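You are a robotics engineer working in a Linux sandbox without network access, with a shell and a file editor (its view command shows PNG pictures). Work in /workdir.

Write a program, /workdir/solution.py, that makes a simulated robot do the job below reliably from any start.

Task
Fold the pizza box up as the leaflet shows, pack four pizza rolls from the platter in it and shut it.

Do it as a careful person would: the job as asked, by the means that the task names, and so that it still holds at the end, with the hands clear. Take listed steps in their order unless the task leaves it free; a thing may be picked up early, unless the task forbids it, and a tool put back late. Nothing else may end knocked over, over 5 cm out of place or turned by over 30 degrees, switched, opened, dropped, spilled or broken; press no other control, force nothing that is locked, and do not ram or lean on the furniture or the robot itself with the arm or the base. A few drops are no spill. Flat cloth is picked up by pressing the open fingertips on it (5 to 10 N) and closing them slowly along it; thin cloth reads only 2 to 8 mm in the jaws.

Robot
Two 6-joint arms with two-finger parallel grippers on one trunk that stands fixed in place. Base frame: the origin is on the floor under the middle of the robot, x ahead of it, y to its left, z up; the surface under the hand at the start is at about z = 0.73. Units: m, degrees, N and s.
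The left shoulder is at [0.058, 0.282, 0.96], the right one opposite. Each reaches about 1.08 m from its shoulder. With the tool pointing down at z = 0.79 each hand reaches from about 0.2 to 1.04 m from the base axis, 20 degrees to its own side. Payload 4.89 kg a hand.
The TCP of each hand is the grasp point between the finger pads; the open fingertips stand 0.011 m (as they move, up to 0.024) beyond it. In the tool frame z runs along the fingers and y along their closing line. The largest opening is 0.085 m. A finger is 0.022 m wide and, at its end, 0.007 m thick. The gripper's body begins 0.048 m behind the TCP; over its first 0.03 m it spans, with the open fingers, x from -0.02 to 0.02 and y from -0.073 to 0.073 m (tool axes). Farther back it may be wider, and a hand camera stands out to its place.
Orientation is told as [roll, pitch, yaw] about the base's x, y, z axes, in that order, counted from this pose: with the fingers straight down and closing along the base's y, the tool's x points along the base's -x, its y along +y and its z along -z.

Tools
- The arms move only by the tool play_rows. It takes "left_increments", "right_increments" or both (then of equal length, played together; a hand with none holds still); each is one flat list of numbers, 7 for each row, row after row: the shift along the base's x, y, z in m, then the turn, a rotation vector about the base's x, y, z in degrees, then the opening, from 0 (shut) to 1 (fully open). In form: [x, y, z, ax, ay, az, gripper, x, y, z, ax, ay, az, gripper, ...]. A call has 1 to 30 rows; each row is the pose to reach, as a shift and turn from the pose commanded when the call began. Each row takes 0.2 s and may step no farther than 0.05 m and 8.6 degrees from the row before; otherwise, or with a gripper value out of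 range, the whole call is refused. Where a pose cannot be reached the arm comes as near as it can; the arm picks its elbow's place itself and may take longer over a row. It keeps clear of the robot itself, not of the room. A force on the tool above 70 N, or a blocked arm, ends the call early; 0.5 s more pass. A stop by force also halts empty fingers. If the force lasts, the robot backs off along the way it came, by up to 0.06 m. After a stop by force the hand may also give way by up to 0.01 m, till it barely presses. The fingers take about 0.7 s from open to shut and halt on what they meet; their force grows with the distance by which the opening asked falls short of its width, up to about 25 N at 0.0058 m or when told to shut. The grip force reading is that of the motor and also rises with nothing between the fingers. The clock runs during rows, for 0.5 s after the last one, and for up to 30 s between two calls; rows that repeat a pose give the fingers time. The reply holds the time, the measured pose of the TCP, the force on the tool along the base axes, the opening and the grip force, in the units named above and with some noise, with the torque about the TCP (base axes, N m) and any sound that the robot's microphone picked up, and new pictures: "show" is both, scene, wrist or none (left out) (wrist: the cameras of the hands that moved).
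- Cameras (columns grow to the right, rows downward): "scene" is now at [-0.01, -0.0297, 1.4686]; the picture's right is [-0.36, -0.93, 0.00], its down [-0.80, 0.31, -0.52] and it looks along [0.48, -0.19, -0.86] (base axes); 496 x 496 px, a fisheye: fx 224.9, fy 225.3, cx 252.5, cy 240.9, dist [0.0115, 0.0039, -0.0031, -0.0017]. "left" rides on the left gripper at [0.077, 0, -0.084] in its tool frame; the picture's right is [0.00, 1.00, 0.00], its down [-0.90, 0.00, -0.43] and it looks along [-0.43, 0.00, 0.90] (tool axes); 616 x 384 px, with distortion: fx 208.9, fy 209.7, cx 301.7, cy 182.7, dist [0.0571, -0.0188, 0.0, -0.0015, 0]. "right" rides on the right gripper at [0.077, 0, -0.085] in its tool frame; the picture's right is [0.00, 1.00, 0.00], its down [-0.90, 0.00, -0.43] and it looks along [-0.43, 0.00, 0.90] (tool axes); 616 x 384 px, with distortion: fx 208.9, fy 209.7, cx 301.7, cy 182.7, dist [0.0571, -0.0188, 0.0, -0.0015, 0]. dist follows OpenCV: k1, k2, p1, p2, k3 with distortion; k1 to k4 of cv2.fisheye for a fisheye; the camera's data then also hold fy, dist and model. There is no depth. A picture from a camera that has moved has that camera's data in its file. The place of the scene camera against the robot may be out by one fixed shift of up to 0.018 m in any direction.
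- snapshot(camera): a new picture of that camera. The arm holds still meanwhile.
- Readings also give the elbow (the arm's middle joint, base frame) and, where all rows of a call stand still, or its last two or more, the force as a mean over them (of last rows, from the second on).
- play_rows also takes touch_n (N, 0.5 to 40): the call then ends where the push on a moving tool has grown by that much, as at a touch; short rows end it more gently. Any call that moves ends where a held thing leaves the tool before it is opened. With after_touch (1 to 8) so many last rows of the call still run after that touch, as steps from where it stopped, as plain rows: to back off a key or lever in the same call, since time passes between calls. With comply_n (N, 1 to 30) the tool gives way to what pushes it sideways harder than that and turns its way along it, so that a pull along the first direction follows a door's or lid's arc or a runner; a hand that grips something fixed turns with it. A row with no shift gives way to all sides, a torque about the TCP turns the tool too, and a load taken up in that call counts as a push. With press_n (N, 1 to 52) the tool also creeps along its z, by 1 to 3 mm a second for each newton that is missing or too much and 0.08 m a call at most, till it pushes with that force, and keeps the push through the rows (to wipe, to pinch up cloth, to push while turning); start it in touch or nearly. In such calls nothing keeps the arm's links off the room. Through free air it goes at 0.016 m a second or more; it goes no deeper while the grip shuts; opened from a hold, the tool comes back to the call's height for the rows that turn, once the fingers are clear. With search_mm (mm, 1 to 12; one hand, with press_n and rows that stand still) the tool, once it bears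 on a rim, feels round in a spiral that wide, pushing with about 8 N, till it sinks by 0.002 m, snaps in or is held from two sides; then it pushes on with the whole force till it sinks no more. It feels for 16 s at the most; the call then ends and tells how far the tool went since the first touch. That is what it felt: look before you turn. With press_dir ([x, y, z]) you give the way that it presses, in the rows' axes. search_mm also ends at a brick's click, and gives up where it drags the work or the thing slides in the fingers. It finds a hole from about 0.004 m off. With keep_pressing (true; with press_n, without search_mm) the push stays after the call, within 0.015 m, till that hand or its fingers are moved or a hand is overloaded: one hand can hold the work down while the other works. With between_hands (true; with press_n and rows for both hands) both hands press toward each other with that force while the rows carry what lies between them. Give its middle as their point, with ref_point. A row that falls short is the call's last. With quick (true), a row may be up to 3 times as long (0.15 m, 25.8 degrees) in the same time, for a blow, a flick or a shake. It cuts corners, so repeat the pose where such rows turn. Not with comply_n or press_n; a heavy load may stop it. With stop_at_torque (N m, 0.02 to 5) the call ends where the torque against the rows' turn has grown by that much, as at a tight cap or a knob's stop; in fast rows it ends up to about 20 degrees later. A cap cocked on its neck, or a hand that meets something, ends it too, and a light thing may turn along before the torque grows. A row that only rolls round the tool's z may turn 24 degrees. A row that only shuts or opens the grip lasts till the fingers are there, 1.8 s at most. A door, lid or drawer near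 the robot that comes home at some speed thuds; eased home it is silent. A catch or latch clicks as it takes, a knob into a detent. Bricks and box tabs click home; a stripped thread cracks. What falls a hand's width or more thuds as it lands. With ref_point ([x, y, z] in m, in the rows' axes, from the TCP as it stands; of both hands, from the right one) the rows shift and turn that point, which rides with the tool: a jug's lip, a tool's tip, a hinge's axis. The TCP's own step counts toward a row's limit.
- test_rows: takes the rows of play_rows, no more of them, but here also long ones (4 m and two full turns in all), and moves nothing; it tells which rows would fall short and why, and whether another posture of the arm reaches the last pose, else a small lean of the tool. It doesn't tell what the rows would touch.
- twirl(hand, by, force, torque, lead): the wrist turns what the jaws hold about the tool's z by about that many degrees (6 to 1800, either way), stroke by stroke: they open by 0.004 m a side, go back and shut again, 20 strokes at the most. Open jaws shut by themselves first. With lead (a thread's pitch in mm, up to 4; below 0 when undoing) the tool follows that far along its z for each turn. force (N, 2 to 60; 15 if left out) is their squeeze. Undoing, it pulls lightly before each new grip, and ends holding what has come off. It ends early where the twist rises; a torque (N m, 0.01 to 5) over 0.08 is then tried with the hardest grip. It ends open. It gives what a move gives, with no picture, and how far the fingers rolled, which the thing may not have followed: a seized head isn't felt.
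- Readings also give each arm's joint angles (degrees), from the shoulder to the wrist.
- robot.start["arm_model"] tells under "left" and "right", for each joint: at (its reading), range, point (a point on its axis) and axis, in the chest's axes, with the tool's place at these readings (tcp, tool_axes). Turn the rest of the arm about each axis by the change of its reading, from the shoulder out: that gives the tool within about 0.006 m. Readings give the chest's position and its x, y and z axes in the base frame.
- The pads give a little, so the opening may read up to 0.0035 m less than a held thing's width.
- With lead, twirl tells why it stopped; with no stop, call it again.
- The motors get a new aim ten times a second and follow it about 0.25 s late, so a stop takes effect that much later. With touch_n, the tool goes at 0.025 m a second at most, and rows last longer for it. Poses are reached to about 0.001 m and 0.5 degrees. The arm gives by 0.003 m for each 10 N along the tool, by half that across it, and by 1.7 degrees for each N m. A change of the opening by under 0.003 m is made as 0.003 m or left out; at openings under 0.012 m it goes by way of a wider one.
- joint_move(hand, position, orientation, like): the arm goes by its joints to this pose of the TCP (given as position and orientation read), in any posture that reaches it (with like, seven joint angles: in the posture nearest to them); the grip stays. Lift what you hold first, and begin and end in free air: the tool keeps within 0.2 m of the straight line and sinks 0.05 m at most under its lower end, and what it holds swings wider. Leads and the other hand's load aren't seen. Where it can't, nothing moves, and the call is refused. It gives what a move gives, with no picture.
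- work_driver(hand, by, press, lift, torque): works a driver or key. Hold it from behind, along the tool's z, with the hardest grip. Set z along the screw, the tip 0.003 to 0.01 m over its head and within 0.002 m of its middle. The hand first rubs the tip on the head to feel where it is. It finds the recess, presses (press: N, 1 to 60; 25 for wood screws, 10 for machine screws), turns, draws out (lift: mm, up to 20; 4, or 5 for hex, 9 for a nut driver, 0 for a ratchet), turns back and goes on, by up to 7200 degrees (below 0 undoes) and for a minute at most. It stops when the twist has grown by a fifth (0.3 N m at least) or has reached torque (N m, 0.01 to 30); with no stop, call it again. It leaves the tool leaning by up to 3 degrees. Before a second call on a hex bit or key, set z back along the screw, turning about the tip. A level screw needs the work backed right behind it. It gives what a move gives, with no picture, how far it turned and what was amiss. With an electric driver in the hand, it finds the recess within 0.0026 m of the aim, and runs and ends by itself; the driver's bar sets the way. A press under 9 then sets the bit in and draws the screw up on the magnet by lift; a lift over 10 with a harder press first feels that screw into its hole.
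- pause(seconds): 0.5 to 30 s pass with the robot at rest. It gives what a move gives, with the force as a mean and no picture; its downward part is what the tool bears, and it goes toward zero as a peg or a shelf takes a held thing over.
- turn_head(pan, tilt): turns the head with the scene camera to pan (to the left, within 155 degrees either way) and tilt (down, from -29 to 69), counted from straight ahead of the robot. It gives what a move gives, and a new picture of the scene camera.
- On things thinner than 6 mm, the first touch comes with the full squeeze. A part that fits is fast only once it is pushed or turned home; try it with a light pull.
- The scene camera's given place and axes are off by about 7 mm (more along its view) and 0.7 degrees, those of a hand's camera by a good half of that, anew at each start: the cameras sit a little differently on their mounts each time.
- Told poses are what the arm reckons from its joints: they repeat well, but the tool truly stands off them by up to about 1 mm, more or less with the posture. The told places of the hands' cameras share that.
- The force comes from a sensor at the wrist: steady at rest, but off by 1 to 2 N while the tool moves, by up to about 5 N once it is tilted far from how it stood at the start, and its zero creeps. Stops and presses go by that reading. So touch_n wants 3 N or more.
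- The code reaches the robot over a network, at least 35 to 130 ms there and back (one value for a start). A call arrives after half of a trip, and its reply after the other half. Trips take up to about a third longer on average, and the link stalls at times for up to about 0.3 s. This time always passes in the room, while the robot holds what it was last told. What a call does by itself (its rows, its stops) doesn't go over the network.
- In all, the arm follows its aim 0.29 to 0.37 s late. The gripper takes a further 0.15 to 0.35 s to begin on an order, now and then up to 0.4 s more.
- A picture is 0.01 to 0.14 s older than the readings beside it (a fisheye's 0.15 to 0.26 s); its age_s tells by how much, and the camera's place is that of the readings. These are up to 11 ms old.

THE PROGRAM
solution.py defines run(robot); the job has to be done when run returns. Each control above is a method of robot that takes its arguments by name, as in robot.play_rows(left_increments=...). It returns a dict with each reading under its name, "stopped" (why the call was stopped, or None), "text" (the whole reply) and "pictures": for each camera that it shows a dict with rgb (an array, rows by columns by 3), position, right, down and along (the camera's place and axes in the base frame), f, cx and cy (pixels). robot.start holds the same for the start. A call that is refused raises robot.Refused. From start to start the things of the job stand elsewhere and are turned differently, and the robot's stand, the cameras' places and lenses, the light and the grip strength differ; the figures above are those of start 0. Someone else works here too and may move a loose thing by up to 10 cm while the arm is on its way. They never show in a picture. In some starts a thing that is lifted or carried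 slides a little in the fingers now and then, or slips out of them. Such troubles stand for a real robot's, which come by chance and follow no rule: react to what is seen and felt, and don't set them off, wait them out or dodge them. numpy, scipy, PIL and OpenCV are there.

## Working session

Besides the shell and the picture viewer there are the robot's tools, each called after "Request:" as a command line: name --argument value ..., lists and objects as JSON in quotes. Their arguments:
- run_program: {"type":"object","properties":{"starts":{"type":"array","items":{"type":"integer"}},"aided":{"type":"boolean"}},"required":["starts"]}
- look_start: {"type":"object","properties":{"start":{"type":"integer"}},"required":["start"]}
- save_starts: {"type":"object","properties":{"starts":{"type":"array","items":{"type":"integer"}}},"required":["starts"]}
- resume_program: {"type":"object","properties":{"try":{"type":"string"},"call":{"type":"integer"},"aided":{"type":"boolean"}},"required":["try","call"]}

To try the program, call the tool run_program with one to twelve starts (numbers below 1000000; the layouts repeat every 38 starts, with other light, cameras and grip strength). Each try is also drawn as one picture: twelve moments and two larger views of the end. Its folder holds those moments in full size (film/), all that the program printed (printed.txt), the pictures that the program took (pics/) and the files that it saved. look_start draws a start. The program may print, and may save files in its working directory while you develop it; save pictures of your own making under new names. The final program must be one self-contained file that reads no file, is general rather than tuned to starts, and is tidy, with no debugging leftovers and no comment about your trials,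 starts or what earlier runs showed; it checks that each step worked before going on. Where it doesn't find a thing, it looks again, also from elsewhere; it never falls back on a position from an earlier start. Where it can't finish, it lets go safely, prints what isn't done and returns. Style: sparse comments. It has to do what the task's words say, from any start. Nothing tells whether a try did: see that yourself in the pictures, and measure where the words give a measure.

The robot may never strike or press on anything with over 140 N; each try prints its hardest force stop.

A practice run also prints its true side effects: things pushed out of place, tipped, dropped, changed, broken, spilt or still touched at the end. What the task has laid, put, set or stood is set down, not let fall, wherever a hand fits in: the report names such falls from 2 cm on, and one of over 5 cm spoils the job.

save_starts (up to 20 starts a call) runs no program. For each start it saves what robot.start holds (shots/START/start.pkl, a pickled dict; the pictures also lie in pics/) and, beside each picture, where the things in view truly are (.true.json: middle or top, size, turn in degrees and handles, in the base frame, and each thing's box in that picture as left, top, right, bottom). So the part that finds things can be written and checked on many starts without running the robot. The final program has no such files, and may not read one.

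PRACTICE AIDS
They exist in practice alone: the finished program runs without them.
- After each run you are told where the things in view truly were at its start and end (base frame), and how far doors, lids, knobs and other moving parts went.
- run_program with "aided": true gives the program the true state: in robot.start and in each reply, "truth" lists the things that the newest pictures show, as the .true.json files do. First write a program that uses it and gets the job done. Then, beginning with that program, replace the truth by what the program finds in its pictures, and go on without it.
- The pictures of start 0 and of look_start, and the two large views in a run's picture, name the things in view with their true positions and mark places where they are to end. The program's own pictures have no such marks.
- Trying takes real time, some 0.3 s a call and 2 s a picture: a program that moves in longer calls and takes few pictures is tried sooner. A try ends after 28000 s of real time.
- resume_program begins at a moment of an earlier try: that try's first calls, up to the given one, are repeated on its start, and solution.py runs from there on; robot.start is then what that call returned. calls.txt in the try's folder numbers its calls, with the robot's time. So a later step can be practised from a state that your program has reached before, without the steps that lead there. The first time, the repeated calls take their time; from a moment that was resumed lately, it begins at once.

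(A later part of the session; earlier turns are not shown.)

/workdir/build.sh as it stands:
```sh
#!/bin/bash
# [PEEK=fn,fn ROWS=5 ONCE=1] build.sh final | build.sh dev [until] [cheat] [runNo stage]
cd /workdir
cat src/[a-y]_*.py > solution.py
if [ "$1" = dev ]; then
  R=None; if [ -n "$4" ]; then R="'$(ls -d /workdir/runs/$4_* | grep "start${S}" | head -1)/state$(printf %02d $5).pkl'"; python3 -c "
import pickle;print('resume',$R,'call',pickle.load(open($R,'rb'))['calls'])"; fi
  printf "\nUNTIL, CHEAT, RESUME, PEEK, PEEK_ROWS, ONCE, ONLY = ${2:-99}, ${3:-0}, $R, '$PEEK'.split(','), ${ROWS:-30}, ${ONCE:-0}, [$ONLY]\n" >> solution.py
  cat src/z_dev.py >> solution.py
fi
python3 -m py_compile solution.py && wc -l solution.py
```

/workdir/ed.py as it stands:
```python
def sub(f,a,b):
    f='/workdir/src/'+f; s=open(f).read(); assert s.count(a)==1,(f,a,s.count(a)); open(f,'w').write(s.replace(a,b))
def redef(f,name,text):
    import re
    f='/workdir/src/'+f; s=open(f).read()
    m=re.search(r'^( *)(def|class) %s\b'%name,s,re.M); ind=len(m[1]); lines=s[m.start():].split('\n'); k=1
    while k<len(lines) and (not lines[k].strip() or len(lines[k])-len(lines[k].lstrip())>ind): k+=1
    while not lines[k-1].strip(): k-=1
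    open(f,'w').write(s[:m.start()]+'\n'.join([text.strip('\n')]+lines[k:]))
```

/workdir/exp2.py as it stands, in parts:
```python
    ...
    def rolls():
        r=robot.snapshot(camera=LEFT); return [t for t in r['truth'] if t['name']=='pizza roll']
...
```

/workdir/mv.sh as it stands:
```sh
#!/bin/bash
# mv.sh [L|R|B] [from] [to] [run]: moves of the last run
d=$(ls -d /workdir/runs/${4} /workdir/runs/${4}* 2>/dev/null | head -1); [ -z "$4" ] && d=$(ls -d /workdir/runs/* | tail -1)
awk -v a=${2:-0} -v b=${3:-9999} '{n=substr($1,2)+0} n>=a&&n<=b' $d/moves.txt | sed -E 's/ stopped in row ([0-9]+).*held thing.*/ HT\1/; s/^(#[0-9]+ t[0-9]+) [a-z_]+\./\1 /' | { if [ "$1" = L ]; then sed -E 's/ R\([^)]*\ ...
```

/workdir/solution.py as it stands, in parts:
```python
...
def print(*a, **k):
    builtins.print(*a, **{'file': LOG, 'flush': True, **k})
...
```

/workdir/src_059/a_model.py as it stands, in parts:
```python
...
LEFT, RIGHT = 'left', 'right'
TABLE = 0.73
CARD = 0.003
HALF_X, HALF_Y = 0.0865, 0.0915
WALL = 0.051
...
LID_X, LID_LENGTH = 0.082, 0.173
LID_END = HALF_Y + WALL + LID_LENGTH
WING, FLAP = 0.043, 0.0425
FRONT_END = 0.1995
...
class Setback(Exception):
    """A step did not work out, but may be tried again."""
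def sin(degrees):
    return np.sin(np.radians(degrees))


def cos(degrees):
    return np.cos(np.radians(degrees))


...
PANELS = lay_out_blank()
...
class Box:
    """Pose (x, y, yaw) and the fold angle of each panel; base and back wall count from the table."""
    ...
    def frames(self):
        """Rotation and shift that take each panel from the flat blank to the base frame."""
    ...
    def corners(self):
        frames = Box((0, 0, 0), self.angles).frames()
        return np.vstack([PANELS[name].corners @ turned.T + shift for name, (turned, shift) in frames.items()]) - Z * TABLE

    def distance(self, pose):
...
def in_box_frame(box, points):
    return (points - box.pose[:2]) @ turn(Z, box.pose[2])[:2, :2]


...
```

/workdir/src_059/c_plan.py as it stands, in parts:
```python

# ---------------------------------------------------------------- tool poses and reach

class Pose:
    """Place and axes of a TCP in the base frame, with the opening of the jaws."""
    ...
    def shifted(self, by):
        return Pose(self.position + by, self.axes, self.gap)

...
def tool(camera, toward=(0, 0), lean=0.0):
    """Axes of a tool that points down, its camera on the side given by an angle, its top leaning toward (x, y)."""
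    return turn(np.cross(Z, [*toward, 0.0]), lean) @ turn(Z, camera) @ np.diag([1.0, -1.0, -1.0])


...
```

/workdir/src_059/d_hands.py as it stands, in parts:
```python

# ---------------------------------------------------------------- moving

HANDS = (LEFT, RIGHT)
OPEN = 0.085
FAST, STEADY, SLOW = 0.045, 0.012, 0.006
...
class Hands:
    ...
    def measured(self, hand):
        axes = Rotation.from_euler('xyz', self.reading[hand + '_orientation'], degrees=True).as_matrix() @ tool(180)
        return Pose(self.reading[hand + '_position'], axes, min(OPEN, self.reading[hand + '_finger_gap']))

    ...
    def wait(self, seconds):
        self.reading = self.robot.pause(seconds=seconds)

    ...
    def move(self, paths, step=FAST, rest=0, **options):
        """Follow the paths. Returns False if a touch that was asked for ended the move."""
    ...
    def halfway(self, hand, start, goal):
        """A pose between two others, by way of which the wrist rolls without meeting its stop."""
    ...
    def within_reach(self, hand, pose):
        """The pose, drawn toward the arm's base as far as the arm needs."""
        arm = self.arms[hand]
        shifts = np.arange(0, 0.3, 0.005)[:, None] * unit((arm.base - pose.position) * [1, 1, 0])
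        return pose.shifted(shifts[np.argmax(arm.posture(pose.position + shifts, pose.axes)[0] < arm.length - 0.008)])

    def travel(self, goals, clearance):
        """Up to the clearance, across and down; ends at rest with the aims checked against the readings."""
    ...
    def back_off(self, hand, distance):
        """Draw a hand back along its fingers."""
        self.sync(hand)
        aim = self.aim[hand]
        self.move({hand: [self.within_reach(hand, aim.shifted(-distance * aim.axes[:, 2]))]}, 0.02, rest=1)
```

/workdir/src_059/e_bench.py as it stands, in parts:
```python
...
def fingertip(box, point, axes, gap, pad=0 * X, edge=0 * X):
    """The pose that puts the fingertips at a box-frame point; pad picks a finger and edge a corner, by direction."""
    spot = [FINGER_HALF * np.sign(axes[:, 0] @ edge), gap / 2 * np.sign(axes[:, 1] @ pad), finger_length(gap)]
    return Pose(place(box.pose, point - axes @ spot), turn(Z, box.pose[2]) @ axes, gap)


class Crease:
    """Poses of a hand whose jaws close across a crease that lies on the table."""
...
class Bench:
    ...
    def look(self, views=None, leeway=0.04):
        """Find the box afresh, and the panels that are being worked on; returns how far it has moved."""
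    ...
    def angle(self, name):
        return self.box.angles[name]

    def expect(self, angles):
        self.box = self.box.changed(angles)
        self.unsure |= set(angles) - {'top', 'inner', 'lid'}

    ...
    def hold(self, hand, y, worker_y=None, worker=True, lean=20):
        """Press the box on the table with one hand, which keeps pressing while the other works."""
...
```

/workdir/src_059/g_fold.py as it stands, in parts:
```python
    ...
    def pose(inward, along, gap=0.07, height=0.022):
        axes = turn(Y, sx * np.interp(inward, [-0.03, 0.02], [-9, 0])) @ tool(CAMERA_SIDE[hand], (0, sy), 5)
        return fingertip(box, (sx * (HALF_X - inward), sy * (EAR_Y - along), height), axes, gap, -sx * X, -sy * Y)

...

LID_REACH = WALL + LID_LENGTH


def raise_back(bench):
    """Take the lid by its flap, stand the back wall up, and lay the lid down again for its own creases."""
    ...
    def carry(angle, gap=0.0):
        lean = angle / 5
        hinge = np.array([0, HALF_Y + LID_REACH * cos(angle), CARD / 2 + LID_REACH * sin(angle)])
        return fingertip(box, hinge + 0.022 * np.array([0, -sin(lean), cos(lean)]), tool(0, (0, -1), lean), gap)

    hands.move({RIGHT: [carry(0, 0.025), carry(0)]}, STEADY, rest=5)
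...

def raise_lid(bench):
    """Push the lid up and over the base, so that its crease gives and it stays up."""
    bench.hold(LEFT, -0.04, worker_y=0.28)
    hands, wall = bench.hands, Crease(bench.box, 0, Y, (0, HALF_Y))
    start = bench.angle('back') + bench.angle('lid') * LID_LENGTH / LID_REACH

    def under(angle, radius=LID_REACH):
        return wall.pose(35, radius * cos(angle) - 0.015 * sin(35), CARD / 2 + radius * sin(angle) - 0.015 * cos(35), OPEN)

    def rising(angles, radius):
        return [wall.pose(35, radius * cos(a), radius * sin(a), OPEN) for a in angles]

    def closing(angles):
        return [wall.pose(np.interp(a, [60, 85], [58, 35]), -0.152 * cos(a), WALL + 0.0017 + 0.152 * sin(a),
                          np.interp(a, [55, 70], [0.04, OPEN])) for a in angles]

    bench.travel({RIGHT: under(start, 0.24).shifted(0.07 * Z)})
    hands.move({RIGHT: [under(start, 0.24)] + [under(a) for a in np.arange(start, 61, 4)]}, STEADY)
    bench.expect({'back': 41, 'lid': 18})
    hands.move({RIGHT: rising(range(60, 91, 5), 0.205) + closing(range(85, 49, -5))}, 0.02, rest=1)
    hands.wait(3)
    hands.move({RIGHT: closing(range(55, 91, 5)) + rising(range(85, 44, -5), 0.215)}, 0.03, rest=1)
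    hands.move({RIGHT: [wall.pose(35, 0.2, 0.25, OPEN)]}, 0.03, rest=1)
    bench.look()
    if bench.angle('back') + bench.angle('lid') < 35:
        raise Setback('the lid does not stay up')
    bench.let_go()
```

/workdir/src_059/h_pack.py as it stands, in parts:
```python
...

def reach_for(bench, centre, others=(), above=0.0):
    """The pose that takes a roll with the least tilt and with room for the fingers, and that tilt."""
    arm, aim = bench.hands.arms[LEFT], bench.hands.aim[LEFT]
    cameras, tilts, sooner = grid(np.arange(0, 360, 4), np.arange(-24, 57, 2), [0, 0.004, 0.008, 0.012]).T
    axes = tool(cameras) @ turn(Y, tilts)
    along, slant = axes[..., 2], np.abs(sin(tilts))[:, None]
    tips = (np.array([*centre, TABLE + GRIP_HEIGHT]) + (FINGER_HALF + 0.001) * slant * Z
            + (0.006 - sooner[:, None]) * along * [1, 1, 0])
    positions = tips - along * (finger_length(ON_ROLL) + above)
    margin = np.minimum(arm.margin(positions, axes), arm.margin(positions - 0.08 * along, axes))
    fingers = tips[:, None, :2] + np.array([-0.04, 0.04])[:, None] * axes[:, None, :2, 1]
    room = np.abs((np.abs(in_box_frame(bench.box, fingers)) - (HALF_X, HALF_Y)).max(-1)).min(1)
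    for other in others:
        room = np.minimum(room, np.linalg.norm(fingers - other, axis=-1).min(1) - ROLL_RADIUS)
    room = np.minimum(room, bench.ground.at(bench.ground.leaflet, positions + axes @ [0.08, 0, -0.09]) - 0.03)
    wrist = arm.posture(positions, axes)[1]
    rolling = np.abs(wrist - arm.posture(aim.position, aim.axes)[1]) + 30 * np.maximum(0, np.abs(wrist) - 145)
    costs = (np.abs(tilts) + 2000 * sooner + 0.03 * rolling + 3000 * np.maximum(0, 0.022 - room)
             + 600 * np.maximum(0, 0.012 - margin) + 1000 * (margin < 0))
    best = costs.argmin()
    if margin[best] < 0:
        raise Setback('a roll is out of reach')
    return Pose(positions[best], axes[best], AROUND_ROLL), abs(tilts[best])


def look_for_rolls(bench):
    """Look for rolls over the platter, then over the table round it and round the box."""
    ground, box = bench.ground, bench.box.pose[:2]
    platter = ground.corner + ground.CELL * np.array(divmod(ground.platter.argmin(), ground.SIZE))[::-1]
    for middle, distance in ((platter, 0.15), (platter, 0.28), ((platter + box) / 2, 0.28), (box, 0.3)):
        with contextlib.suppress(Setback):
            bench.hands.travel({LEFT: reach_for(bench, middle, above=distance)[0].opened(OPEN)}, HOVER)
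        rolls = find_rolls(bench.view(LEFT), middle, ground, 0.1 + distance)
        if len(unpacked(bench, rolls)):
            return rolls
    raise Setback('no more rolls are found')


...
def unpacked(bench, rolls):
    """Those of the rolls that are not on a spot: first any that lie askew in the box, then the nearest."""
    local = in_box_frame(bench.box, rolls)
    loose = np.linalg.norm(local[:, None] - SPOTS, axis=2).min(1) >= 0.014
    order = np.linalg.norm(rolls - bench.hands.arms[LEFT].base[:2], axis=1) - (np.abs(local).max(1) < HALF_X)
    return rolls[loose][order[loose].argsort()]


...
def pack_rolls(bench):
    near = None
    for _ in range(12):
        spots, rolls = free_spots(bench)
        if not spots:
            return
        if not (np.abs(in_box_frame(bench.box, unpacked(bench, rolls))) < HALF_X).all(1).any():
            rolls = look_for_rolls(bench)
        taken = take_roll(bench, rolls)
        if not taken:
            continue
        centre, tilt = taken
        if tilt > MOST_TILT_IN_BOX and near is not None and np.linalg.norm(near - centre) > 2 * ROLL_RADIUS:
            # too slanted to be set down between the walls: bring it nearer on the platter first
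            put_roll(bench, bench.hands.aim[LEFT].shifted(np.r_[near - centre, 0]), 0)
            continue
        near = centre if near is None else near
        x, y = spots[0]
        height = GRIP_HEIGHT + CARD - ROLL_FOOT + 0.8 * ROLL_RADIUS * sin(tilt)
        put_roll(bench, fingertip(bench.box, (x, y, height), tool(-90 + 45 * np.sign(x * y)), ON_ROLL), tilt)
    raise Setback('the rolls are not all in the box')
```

```bash
cd /workdir && python3 - <<'E'
from ed import *
sub('g_fold.py', '''LID_REACH = WALL + LID_LENGTH


def raise_back''', '''def by_flap(box, angle, lean, gap):
    """The pose that holds the flap by its faces while the back wall and the lid stand at this angle."""
    hinge = np.array([0, HALF_Y + LID_REACH * cos(angle), CARD / 2 + LID_REACH * sin(angle)])
    return fingertip(box, hinge + 0.022 * np.array([0, -sin(lean), cos(lean)]), tool(0, (0, -1), lean), gap)


def raise_back''')
sub('a_model.py','''LID_END = HALF_Y + WALL + LID_LENGTH
''','''LID_REACH = WALL + LID_LENGTH
LID_END = HALF_Y + LID_REACH
''')
sub('g_fold.py','''        lean = angle / 5
        hinge = np.array([0, HALF_Y + LID_REACH * cos(angle), CARD / 2 + LID_REACH * sin(angle)])
        return fingertip(box, hinge + 0.022 * np.array([0, -sin(lean), cos(lean)]), tool(0, (0, -1), lean), gap)
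''','''        return by_flap(box, angle, angle / 5, gap)
''')
sub('g_fold.py','''def raise_lid(bench):
    """Push the lid up and over the base, so that its crease gives and it stays up."""
    bench.hold(LEFT, -0.04, worker_y=0.28)
    hands, wall = bench.hands, Crease(bench.box, 0, Y, (0, HALF_Y))
    start = bench.angle('back') + bench.angle('lid') * LID_LENGTH / LID_REACH
''','''def lid_rise(bench):
    """The angle at which the end of the lid stands over the foot of the back wall."""
    return bench.angle('back') + bench.angle('lid') * LID_LENGTH / LID_REACH


def lift_lid(bench):
    """Lift the lid by its flap, far enough that it comes to rest with room for a finger under it."""
    hands, box, start = bench.hands, bench.box, max(0, lid_rise(bench))

    def carry(angle, gap=0.0):
        return by_flap(box, angle, 8 + angle / 2, gap)

    bench.travel({RIGHT: carry(start, 0.04).shifted(0.06 * Z)})
    hands.move({RIGHT: [carry(start, 0.04)]}, STEADY)
    hands.move({RIGHT: [carry(start)]}, rest=5)
    if hands.measured(RIGHT).gap < 0.0015:
        raise Setback('the flap is not between the fingers')
    bench.expect({'back': 14, 'lid': 0})
    hands.move({RIGHT: [carry(a) for a in range(12, 69, 4)]}, 0.02, rest=1)
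    hands.wait(3)
    hands.move({RIGHT: [carry(a) for a in range(64, 11, -4)] + [carry(12, 0.06)] * 4}, 0.02, rest=1)
    hands.back_off(RIGHT, 0.07)
    bench.look()
    if lid_rise(bench) < 6:
        raise Setback('the lid falls back on the table')


def raise_lid(bench):
    """Push the lid up and over the base, so that its crease gives and it stays up."""
    bench.hold(LEFT, -0.04, worker_y=0.28)
    if lid_rise(bench) < 8:
        lift_lid(bench)
    hands, wall, start = bench.hands, Crease(bench.box, 0, Y, (0, HALF_Y)), lid_rise(bench)
''')
sub('h_pack.py','''        if len(unpacked(bench, rolls)):
            return rolls
''','''        if not inside(bench.box, rolls).all():
            return rolls[~inside(bench.box, rolls)]
''')
sub('h_pack.py','''    order = np.linalg.norm(rolls - bench.hands.arms[LEFT].base[:2], axis=1) - (np.abs(local).max(1) < HALF_X)
''','''    order = np.linalg.norm(rolls - bench.hands.arms[LEFT].base[:2], axis=1) - inside(bench.box, rolls)
''')
sub('h_pack.py','''        if not (np.abs(in_box_frame(bench.box, unpacked(bench, rolls))) < HALF_X).all(1).any():
''','''        if not inside(bench.box, unpacked(bench, rolls)).any():
''')
sub('h_pack.py','''def reach_for(''','''def inside(box, rolls):
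    return np.abs(in_box_frame(box, rolls)).max(1) < HALF_X


def reach_for(''')
E
PEEK=lift_lid,raise_lid ROWS=5 S=83 ./build.sh dev 14 0 059 13
```

```text
resume /workdir/runs/059_start83/state13.pkl call 210
1924 solution.py
```

Request:
resume_program --try "059_start83" --call 210 --aided true

```text
start 83: the program ran to its end; ended at 495 s after 46 calls; force stops 0; side effects: none; picture: runs/060_start83/film.png
truly, at the start (base frame, m): pizza box middle [0.75, -0.082, 0.731], turned 119.0 degrees; pizza roll middle [0.987, 0.185, 0.745], turned -36.0 degrees; pizza box inside top [0.748, -0.083, 0.733], turned 119.0 degrees; pizza roll middle [0.934, 0.11, 0.745], turned 104.0 degrees; pizza roll middle [0.865, 0.159, 0.745], turned 174.0 degrees; pizza roll middle [0.919, 0.234, 0.745], turned 34.0 degrees; pizza box back wall middle [0.647, -0.138, 0.731], turned to -0.0 degrees (shut 90.0, open 0.0); pizza box lid middle [0.548, -0.191, 0.731], turned to 0.0 degrees (shut 90.0, open 0.0); pizza box right lid wing middle [0.497, -0.103, 0.731], turned to 0.0 degrees (shut 90.0, open 0.0); pizza box left lid wing middle [0.594, -0.283, 0.731], turned to 0.0 degrees (shut 90.0, open 0.0); pizza box right back ear middle [0.594, -0.039, 0.731], turned to 0.0 degrees (shut 90.0, open 0.0); pizza box left back ear middle [0.701, -0.236, 0.731], turned to 0.0 degrees (shut 90.0, open 0.0); pizza box lid flap middle [0.454, -0.243, 0.731], turned to 0.0 degrees (shut 90.0, open 0.0); pizza box right side middle [0.696, 0.017, 0.731], turned to 0.0 degrees (shut 90.0, open 0.0); pizza box left side middle [0.803, -0.18, 0.731], turned to 0.0 degrees (shut 90.0, open 0.0); pizza box right front ear middle [0.799, 0.073, 0.731], turned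 to -0.0 degrees (shut 90.0, open 0.0)
truly, at the end (base frame, m): pizza box middle [0.634, -0.092, 0.731], turned 149.0 degrees; pizza roll middle [0.987, 0.185, 0.745], turned -36.0 degrees; pizza box inside top [0.633, -0.093, 0.733], turned 149.0 degrees; pizza roll middle [0.934, 0.11, 0.745], turned 104.0 degrees; pizza box inner wall middle [0.678, -0.019, 0.758], turned to 98.0 degrees (shut 90.0, open 0.0); pizza box wall top middle [0.68, -0.016, 0.783], turned to 81.1 degrees (shut 90.0, open 0.0); pizza box front wall middle [0.681, -0.013, 0.757], turned to 89.5 degrees (shut 90.0, open 0.0); pizza box right side middle [0.56, -0.047, 0.757], turned to 89.9 degrees (shut 90.0, open 0.0); pizza box left side middle [0.709, -0.136, 0.757], turned to 89.3 degrees (shut 90.0, open 0.0); pizza box lid flap middle [0.533, -0.26, 0.926], turned to 91.6 degrees (shut 90.0, open 0.0); pizza box right back ear middle [0.539, -0.138, 0.757], turned to 87.6 degrees (shut 90.0, open 0.0); pizza box left back ear middle [0.639, -0.197, 0.757], turned to 89.7 degrees (shut 90.0, open 0.0); pizza box back wall middle [0.577, -0.186, 0.749], turned to 41.8 degrees (shut 90.0, open 0.0); pizza box lid middle [0.545, -0.239, 0.841], turned to 18.5 degrees (shut 90.0, open 0.0); pizza box left lid wing middle [0.63, -0.274, 0.853], turned to 65.0 degrees (shut 90.0, open 0.0); pizza box right lid wing middle [0.475, -0.181, 0.853], turned to 65.3 degrees (shut 90.0, open 0.0)
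truly, parts that move: pizza box back wall turns from 90 (shut) to 0 (open) degrees: -0 at the start, -0.1 to 90.5 on the way, 41.8 at the end; pizza box lid turns from 90 (shut) to 0 (open) degrees: 0 at the start, -1.2 to 40.5 on the way, 18.5 at the end; pizza box right lid wing turns from 90 (shut) to 0 (open) degrees: 0 at the start, 0 to 114.5 on the way, 65.3 at the end; pizza box left lid wing turns from 90 (shut) to 0 (open) degrees: 0 at the start, 0 to 114 on the way, 65 at the end; pizza box right back ear turns from 90 (shut) to 0 (open) degrees: 0 at the start, -42.6 to 150.4 on the way, 87.6 at the end; pizza box left back ear turns from 90 (shut) to 0 (open) degrees: 0 at the start, -29.3 to 154.1 on the way, 89.7 at the end; pizza box lid flap turns from 90 (shut) to 0 (open) degrees: 0 at the start, 0 to 172 on the way, 91.6 at the end; pizza box right side turns from 90 (shut) to 0 (open) degrees: 0 at the start, 0 to 150.4 on the way, 89.9 at the end
```

```bash
cd /workdir && cat runs/060_start83/log.txt | cut -c1-200; ./mv.sh R 0 999 060_start83 | cut -c1-200
```

```text
[13] #210 t419 raise the lid [  0.632  -0.093 149.765]
  #214 t424 hold 235/275 err 0.7 -1.5 0.3 0.2s
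  #218 t428 hold 164/204 err 0.8 -1.5 0.6 LBE=85/90 0.1s
  #235 t456 lift_lid 182/247 err 1.9 -0.9 0.6 FL=103/92 4.3s
  #255 t492 raise_lid 124/153 err 0.9 -1.7 0.9 1.6s
#211 t420 let_go R(0.0 275.3 119.8) F(-1.4 -0.4 -0.5) g50.0 HT5
#212 t424 travel R(-0.1 280.3 119.9) F(-1.1 -0.3 -0.1) g50.0
#215 t427 hold R(-2.3 283.3 120.0) F(-0.9 -0.5 -0.1) g50.0
#216 t428 press R(-1.6 283.5 120.4) F(-0.8 -0.1 -0.4) g50.0
#219 t433 travel R(0.3 311.9 83.6) F(-1.1 -0.2 0.7) g40.0
#220 t434 lift_lid R(0.3 312.8 33.3) F(-1.2 -0.6 1.2) g40.0 box(-1 2 -1) BW=2 LBE=90 RBE=88 LFE=90 RFE=90 LW=65 RW=65 LS=89 RS=90 FL=103 IW=98 WT=81 FW=90
#221 t435 lift_lid R(-0.3 313.0 23.1) F(-0.9 -0.9 1.0) g40.0 box(-1 2 -1)
#222 t437 lift_lid R(-0.5 314.2 23.0) F(-0.8 2.5 0.6) g3.2 box(-1 1 -1) LID=-1 FL=98
#223 t438 lift_lid R(-0.5 314.2 23.0) F(-1.0 2.4 0.4) g3.2 box(-1 1 -1)
#224 t439 lift_lid R(-0.6 296.1 98.9) F(-2.6 1.1 0.6) g3.2 box(-1 1 -1) FL=87
#225 t441 lift_lid R(-0.2 252.8 164.7) F(-5.2 -2.2 -1.3) g3.2 box(-1 1 -1) LID=2 FL=76
#226 t443 lift_lid R(0.1 189.7 211.6) F(-4.5 -2.0 -2.2) g2.7 box(-1 1 -1) LID=4 FL=66
#227 t444 lift_lid R(0.1 161.6 223.7) F(-4.9 -2.3 -5.1) g3.2 box(-0 1 -1) FL=61
#228 t448 wait R(-0.0 160.7 223.8) F(-3.6 -2.2 -3.6) g3.2
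#229 t449 lift_lid R(0.9 230.7 184.9) F(2.3 -1.6 -0.1) g3.2 box(-1 1 -1) FL=72
#230 t451 lift_lid R(0.5 281.6 126.6) F(0.5 0.9 1.7) g3.2 box(-1 1 -1) LID=2 FL=83
#231 t453 lift_lid R(-0.0 306.0 68.7) F(-0.8 -0.5 1.6) g59.9 box(-1 1 -1) LID=-1 FL=92
#232 t455 lift_lid R(-0.0 306.0 68.7) F(-0.8 -0.2 1.5) g59.9 box(-1 1 -1)
#233 t456 back_off R(0.7 288.5 137.3) F(-0.8 -0.7 0.8) g59.9 box(-1 1 -1)
#236 t464 travel R(-0.2 284.4 123.5) F(-1.9 -1.0 -1.0) g84.8
#237 t465 raise_lid R(0.3 284.7 64.9) F(-1.9 -0.4 -0.6) g84.8 box(-2 1 -1)
#238 t467 raise_lid R(0.6 266.0 65.6) F(-2.2 -0.7 -0.8) g84.8 box(-2 1 -1)
#239 t469 raise_lid R(0.7 253.5 102.5) F(-1.2 -0.8 -1.5) g84.8 box(-2 1 -1)
#240 t470 raise_lid R(0.4 234.9 137.7) F(-1.5 -0.9 -1.0) g84.8 box(-2 1 -1) LID=2
#241 t472 raise_lid R(0.4 210.2 167.7) F(-1.6 -0.5 -0.7) g84.8 box(-2 1 -1) LID=3
#242 t474 raise_lid R(0.5 181.6 193.7) F(-1.3 -0.3 -0.9) g84.8 box(-2 1 -1) LID=4
#243 t475 raise_lid R(0.3 168.3 202.1) F(-1.3 -0.7 -0.6) g85.3 box(-2 1 -1)
#244 t476 raise_lid R(0.4 92.9 226.3) F(-1.6 0.4 -0.9) g85.3 box(-2 1 -1) LID=8
#245 t478 raise_lid R(0.3 22.2 229.8) F(-1.6 -0.4 -0.5) g85.3 box(-2 1 -1) LID=15
#246 t480 raise_lid R(1.3 -16.4 186.3) F(-2.3 0.0 -1.1) g40.0 box(-2 1 -1) LID=40
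#247 t481 raise_lid R(0.4 -16.7 186.2) F(-1.9 -0.5 -1.2) g40.0 box(-2 1 -1)
#248 t484 wait R(0.3 -16.8 186.2) F(-1.7 -0.8 -1.2) g39.7
#249 t486 raise_lid R(1.0 21.9 229.5) F(-2.4 -0.6 -1.1) g85.3 box(-2 1 -1) LID=29
#250 t488 raise_lid R(1.0 94.2 236.7) F(-1.9 -1.0 -1.1) g85.3 box(-2 1 -1) LID=24
#251 t489 raise_lid R(1.1 180.4 200.5) F(-1.6 -1.3 -0.3) g85.3 box(-2 1 -1) LID=19
#252 t490 raise_lid R(0.6 208.8 176.1) F(-1.6 -1.3 -0.8) g85.3 box(-2 1 -1)
#253 t492 raise_lid R(0.2 256.6 274.9) F(-1.2 -1.2 -0.7) g85.3 box(-2 1 -1)
#256 t495 let_go R(1.9 256.4 274.0) F(-1.2 -1.1 -0.8) g85.3 HT5
```

```bash
cd /workdir && python3 - <<'E'
from ed import *
sub('g_fold.py','8 + angle / 2, gap','10 + angle / 2, gap')
sub('g_fold.py',"bench.expect({'back': 14, 'lid': 0})","bench.expect({'back': 12, 'lid': 0, 'flap': 94})")
sub('g_fold.py',"range(12, 69, 4)","range(12, 65, 4)")
sub('g_fold.py',"range(64, 11, -4)","range(60, 11, -4)")
E
./build.sh final; awk 'length>120{print FILENAME":"FNR": "$0}' src/[a-y]_*.py; python3 -m pyflakes solution.py 2>&1 | head; python3 - <<'E'
import ast,re,collections
s=open('/workdir/solution.py').read()
t=ast.parse(s)
names=set()
for n in ast.walk(t):
    if isinstance(n,(ast.FunctionDef,ast.ClassDef)): names.add(n.name)
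    if isinstance(n,ast.Name) and isinstance(n.ctx,ast.Store): names.add(n.id)
    if isinstance(n,ast.Attribute) and isinstance(n.ctx,ast.Store): names.add(n.attr)
    if isinstance(n,ast.arg): names.add(n.arg)
print([n for n in names if len(re.findall(r'\b%s\b'%n,s))<2])
# per-function unused locals / args
for f in ast.walk(t):
    if isinstance(f,ast.FunctionDef):
        st={n.id for n in ast.walk(f) if isinstance(n,ast.Name) and isinstance(n.ctx,ast.Store)}|{a.arg for a in f.args.args}
        ld={n.id for n in ast.walk(f) if isinstance(n,ast.Name) and isinstance(n.ctx,ast.Load)}
        if st-ld-{'_','self'}: print(f.name,st-ld)
E
grep -n "#" solution.py | grep -v -- "-----"
```

```text
1767 solution.py
src/a_model.py:181:         return np.vstack([PANELS[name].corners @ turned.T + shift for name, (turned, shift) in frames.items()]) - Z * TABLE
src/b_vision.py:96:             rim, normals = np.vstack([panel.rim, panel.rim[cut]]), np.vstack([panel.rim_normals, panel.rim_normals[cut]])
src/d_hands.py:102:             return [self.within_reach(hand, pose) for pose in (start, self.halfway(hand, start, end), end)] + [goals[hand]]
src/g_fold.py:207:         return wall.pose(35, radius * cos(angle) - 0.015 * sin(35), CARD / 2 + radius * sin(angle) - 0.015 * cos(35), OPEN)
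src/i_shut.py:51:     hands.move({RIGHT: [pose(RIGHT, lid, 0.022, 0.03, back, lean=12)] + rising + [pose(RIGHT, 35, 0.022)]}, 0.02, rest=1)
src/i_shut.py:53:     hands.move({LEFT: [pose(LEFT, 35, 0.03, 0.04, along=0.25), pose(LEFT, 35, 0.026, 0.03), pose(LEFT, 35, 0.022, 0.012)]}, 0.03)
python3.13: No module named pyflakes
['run']
462:    # a lid that is down hides the walls, so these have a say too
781:                # also reported when card springs off a finger, so the caller judges by what it sees and feels
931:            # the creased back wall tips the base up a little while the lid is held flat
1004:            # nearly in line with the holding hand, or the push would turn the box
1106:        # no hand gets at a front corner, so draw the blank back by its wings first
1247:        # a light push makes the lower of the two creases give, which the tabs need to reach their slots
1298:    # the tabs scrape over the base, and rocking the jaws keeps them going
1544:        # a fingertip has come down on the platter's rim, and gets past it closer to the roll
1611:            # too slanted to be set down between the walls: bring it nearer on the platter first
```

```bash
cd /workdir && python3 - <<'E'
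from ed import *
sub('a_model.py','''        frames = Box((0, 0, 0), self.angles).frames()
        return np.vstack([PANELS[name].corners @ turned.T + shift for name, (turned, shift) in frames.items()]) - Z * TABLE
''','''        frames = Box((0, 0, 0), self.angles).frames().items()
        return np.vstack([PANELS[name].corners @ turned.T + shift for name, (turned, shift) in frames]) - Z * TABLE
''')
sub('b_vision.py','''            rim, normals = np.vstack([panel.rim, panel.rim[cut]]), np.vstack([panel.rim_normals, panel.rim_normals[cut]])
''','''            rim, normals = (np.vstack([values, values[cut]]) for values in (panel.rim, panel.rim_normals))
''')
sub('d_hands.py','''            return [self.within_reach(hand, pose) for pose in (start, self.halfway(hand, start, end), end)] + [goals[hand]]
''','''            across = start, self.halfway(hand, start, end), end
            return [self.within_reach(hand, pose) for pose in across] + [goals[hand]]
''')
sub('g_fold.py','''        return wall.pose(35, radius * cos(angle) - 0.015 * sin(35), CARD / 2 + radius * sin(angle) - 0.015 * cos(35), OPEN)
''','''        out, up = radius * cos(angle) - 0.015 * sin(35), CARD / 2 + radius * sin(angle) - 0.015 * cos(35)
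        return wall.pose(35, out, up, OPEN)
''')
sub('i_shut.py','''    hands.move({RIGHT: [pose(RIGHT, lid, 0.022, 0.03, back, lean=12)] + rising + [pose(RIGHT, 35, 0.022)]}, 0.02, rest=1)
''','''    behind = pose(RIGHT, lid, 0.022, 0.03, back, lean=12)
    hands.move({RIGHT: [behind, *rising, pose(RIGHT, 35, 0.022)]}, 0.02, rest=1)
''')
sub('i_shut.py','''    hands.move({LEFT: [pose(LEFT, 35, 0.03, 0.04, along=0.25), pose(LEFT, 35, 0.026, 0.03), pose(LEFT, 35, 0.022, 0.012)]}, 0.03)
''','''    joining = [pose(LEFT, 35, 0.03, 0.04, along=0.25), pose(LEFT, 35, 0.026, 0.03), pose(LEFT, 35, 0.022, 0.012)]
    hands.move({LEFT: joining}, 0.03)
''')
sub('d_hands.py','''
# ---------------------------------------------------------------- moving''','''

# ---------------------------------------------------------------- moving''')
sub('c_plan.py','''
# ---------------------------------------------------------------- tool poses''','''

# ---------------------------------------------------------------- tool poses''')
E
./build.sh final; awk 'length>120' solution.py; grep -n -B3 -- "^# -----" solution.py | grep -v "^--$" | cut -c1-60 | head -50; sed -n 1,200p dry.py | head -70; cat dryall.sh
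```

```text
1773 solution.py
69-    return np.stack(np.broadcast_arrays(x + c * u - s * v
70-
71-
72:# -------------------------------------------------------
206-    return depth, light
207-
208-
209:# ------------------------------------------------------
491-    return best
492-
493-
494:# ------------------------------------------------------
551-        return np.min(np.broadcast_arrays(*limits), 0)
552-
553-
554:# ------------------------------------------------------
712-            return poses[best] if worth else None
713-
714-
715:# ------------------------------------------------------
827-
828-
829-
830:# ------------------------------------------------------
1032-                    hands.back_off(hand, 0.08)
1033-
1034-
1035:# -----------------------------------------------------
1200-    calibrate(bench)
1201-
1202-
1203:# -----------------------------------------------------
1427-    bench.let_go()
1428-
1429-
1430:# -----------------------------------------------------
1622-    raise Setback('the rolls are not all in the box')
1623-
1624-
1625:# -----------------------------------------------------
1724-        raise Setback('the lid does not stay shut')
1725-
1726-
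1727:# -----------------------------------------------------
# dry.py starts...: kinematic dry run of all steps; prints rows with little margin and the least arm-arm distance
import glob, sys, pickle, traceback, numpy as np, cam
src=''.join(open(f).read() for f in sorted(glob.glob('/workdir/src/[a-y]_*.py'))).replace('raise Setback(','WARN(')
def WARN(*a): pass
exec(compile(src,'src','exec'))
from dev import truepose
np.set_printoptions(precision=3,suppress=True,linewidth=200)
def links(arm,p,axes):
    along=axes[:,2]; c=p-arm.hand*along-arm.base; r=max(np.hypot(*c[:2]),abs(arm.offset)); h=np.arctan2(c[1],c[0])+np.arcsin(arm.offset/r)
    ahead=np.array([np.cos(h),np.sin(h),0]); n=np.cross(Z,ahead); link=unit(np.cross(along,n)); w2=c-arm.wrist*link; s=-np.sign(arm.offset)
    w1=w2-s*n*.127; u,v=w2@ahead,w2[2]; d=min(np.hypot(u,v),.8169); a=np.arctan2(v,u)+np.arccos((.425**2+d*d-.392**2)/(2*.425*d))
    e=.425*(np.cos(a)*ahead+np.sin(a)*Z)
    P=[x+arm.base for x in (s*n*.138,e+s*n*.138,e+s*n*.007,w1,w2,c,c+along*.1,c+along*.19,c+along*(arm.hand+.015))]
    caps=[(P[0],P[1],.055,'upper'),(P[2],P[3],.042,'fore'),(P[3],P[4],.042,'w1'),(P[4],P[5],.042,'w2'),(P[5],P[6],.042,'w3'),(P[6],P[7],.04,'body'),(P[7],P[8],.012,'fing')]
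    caps.append((p+axes@[.03,0,-.11],p+axes@[.08,0,-.09],.02,'cam'))
    return caps
T9=np.linspace(0,1,9)[:,None]
def apart(A,B):
    pa=np.array([a+(b-a)*T9 for a,b,_,_ in A]); pb=np.array([a+(b-a)*T9 for a,b,_,_ in B])
    d=np.linalg.norm(pa[:,None,:,None]-pb[None,:,None],axis=-1).min((2,3))-np.array([x[2] for x in A])[:,None]-[x[2] for x in B]
    i,j=np.unravel_index(d.argmin(),d.shape); return d[i,j],A[i][3]+'-'+B[j][3]
class Fake:
    Refused=KeyError
    def __init__(s,n):
        s.start=cam.start(n); s.r=dict(s.start,stopped=None,text='',left_finger_force=2); s.rows=[]; s.step=0; s.t=0
        s.p={h:(np.array(s.start[h+'_position']),tool(180)) for h in HANDS}
    def pause(s,seconds): s.t+=seconds; return s.r
    def play_rows(s,**k):
        s.r=dict(s.r); p0=dict(s.p); who='.'.join([f.name for f in traceback.extract_stack() if f.name not in('move','play_rows','<module>','dry','<dictcomp>')][-3:])
        inc={h:np.reshape(k[h+'_increments'],(-1,7)) for h in HANDS if h+'_increments' in k}
        for i in range(len(next(iter(inc.values())))):
            for h,a in inc.items():
                s.p[h]=p0[h][0]+a[i,:3],Rotation.from_rotvec(a[i,3:6],degrees=True).as_matrix()@p0[h][1]
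                s.r[h+'_position']=s.p[h][0].tolist(); s.r[h+'_orientation']=Rotation.from_matrix(s.p[h][1]@tool(180).T).as_euler('xyz',degrees=True).tolist()
                s.r[h+'_finger_gap']=a[i,6]*OPEN+.002
            s.rows.append((s.step,who,list(inc),dict(s.p))); s.t+=.2
        s.t+=.6
        return s.r
def dry(n,verbose=True):
    global find_rolls,fit,agreement,put_roll,take_roll
    R=Fake(n); b=Bench(R); T=cam.truth(n); st=R.start; tp=truepose(T); b.box=Box(tp)

    V={k:View(b.cameras[k],p) for k,p in st['pictures'].items()}
    b.box=fit([V['left'],V['right']],b.box,mounts=[V['left'].mount,V['right'].mount]); b.ground=Ground(V.values(),b.box)
    rolls=[np.array(t['centre'][:2]) for t in T.values() if t['name']=='pizza roll']; rolls=[r for i,r in enumerate(rolls) if all(np.linalg.norm(r-q)>.02 for q in rolls[:i])]
    b.look=lambda *a,**k:0; b.view=lambda *a:None
    keep=find_rolls,fit,agreement,put_roll,take_roll,globals()['track'],globals()['Ground']
    find_rolls=lambda v,m,g=0,reach=.24:np.reshape([r for r in rolls if np.abs(r-m[:2]).max()<reach],(-1,2)); fit=lambda v,box,**k:box; agreement=lambda *a:(1,1)
    globals()['track']=lambda v,box,*a:box; globals()['Ground']=lambda *a:b.ground
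    def put_roll(bench,goal,tilt):
        a=bench.hands.aim[LEFT].tip()[:2]; i=np.argmin([np.linalg.norm(r-a) for r in rolls]); keep[3](bench,goal,tilt); rolls[i]=rolls[i]+goal.tip()[:2]-a
    def fs(bench):
        bench.hands.travel({LEFT: bench.lookout(LEFT, 0.02, 0.14).opened(OPEN)}, HOVER); r=find_rolls(0,bench.box.pose)
        on=(np.linalg.norm(in_box_frame(bench.box,r)[:,None]-SPOTS,axis=2)<.014).any(0); return [s for s,o in zip(SPOTS,on) if not o],r
    globals()['free_spots']=fs
    pl=[]
    for R.step,(title,stage,f,*a) in enumerate(STEPS):
        if stage:
            slide_to_workplace(b,stage)
            if not pl or b.box.distance(pl[-1][1])>.001: pl.append((R.step,b.box.pose,stage.awkwardness(b.box.pose[None],b.ground,b.hands.arms)[0]**.5*1000))
        f(b,*a); b.unsure.clear()
    R.step=17; b.withdraw()
    find_rolls,fit,agreement,put_roll,take_roll,globals()['track'],globals()['Ground']=keep
    bad={}; near={}; leaf={}; L=T.get('pizza box leaflet')
    for step,who,moving,p in R.rows:
        C={h:links(b.hands.arms[h],*p[h]) for h in HANDS}
        for h in moving:
            m=float(b.hands.arms[h].margin(*p[h]))
            if m<min(0.003,bad.get((step,who,h),(9,))[0]):
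                st_,roll=b.hands.arms[h].posture(*p[h]); kind='far' if st_>.79 else 'roll' if abs(roll)>165 else 'near'
(NEAR=${NEAR:-.015} python3 dry.py $(seq 0 18) > tmp/d1.txt &  NEAR=${NEAR:-.015} python3 dry.py $(seq 19 37) > tmp/d2.txt; wait); cat tmp/d1.txt tmp/d2.txt | sed 's/| arms | leaf$//' | cut -c1-${W:-170}
```

```bash
cd /workdir && export OMP_NUM_THREADS=1 && python3 - <<'E'
import re,glob
for f in sorted(glob.glob('src/[a-y]_*.py')):
    s=open(f).read()
    s=s.rstrip('\n')+'\n'
    if not f.startswith('src/a_'): s='\n\n'+s.lstrip('\n')
    open(f,'w').write(s)
E
./build.sh final; sed -i "s/b.look=lambda \*a,\*\*k:0;/b.look=lambda *a,**k:0;/" dry.py; time W=230 bash dryall.sh | grep -n "lift_lid\|Error\|Trace" | cut -c1-260 | head -20; wc -l tmp/d1.txt tmp/d2.txt; head -5 tmp/d1.txt | cut -c1-250
```

```text
1772 solution.py
  25 tmp/d1.txt
  26 tmp/d2.txt
  51 total
0 1:(0.60 -0.08 152)c11 t568 4 | arms | leaf
1 1:(0.47 0.11 181)c6 t572 4 | arms | leaf
2 1:(0.65 -0.12 152)c9 t569 4 | arms | leaf
3 1:(0.64 -0.07 149)c1 t564 4 | arms | leaf
4 1:(0.64 -0.09 151)c1 t630 4 | arms | leaf
real	0m54.061s
user	1m42.334s
sys	0m1.746s
```

```bash
cd /workdir && cat tmp/d1.txt tmp/d2.txt | grep -v "| arms | leaf$" | cut -c1-200; ./build.sh dev 99 0
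```

```text
     14 pack_rolls.take_roll.travel left -2 far [-189 -317  155]
     14 pack_rolls.take_roll left 0 far [-272 -370   31]
     14 pack_rolls.take_roll.grip_roll left 0 far [-272 -370   31]
     14 pack_rolls.take_roll.travel left -4 far [-188 -254  150]
     14 pack_rolls.take_roll left 1 far [-286 -278   30]
     14 pack_rolls.take_roll.grip_roll left 1 far [-286 -278   30]
     14 pack_rolls.take_roll.travel left 3 far [-145 -329  155]
     14 pack_rolls.take_roll.travel left -1 far [-162 -418  153]
     14 pack_rolls.take_roll.travel left 1 far [-131 -242  156]
     14 pack_rolls.take_roll left 2 far [-202 -313   31]
     14 pack_rolls.take_roll.grip_roll left 2 far [-202 -313   31]
     14 pack_rolls.take_roll left 0 far [-240 -238   32]
     14 pack_rolls.take_roll.grip_roll left 0 far [-240 -238   32]
1929 solution.py
```

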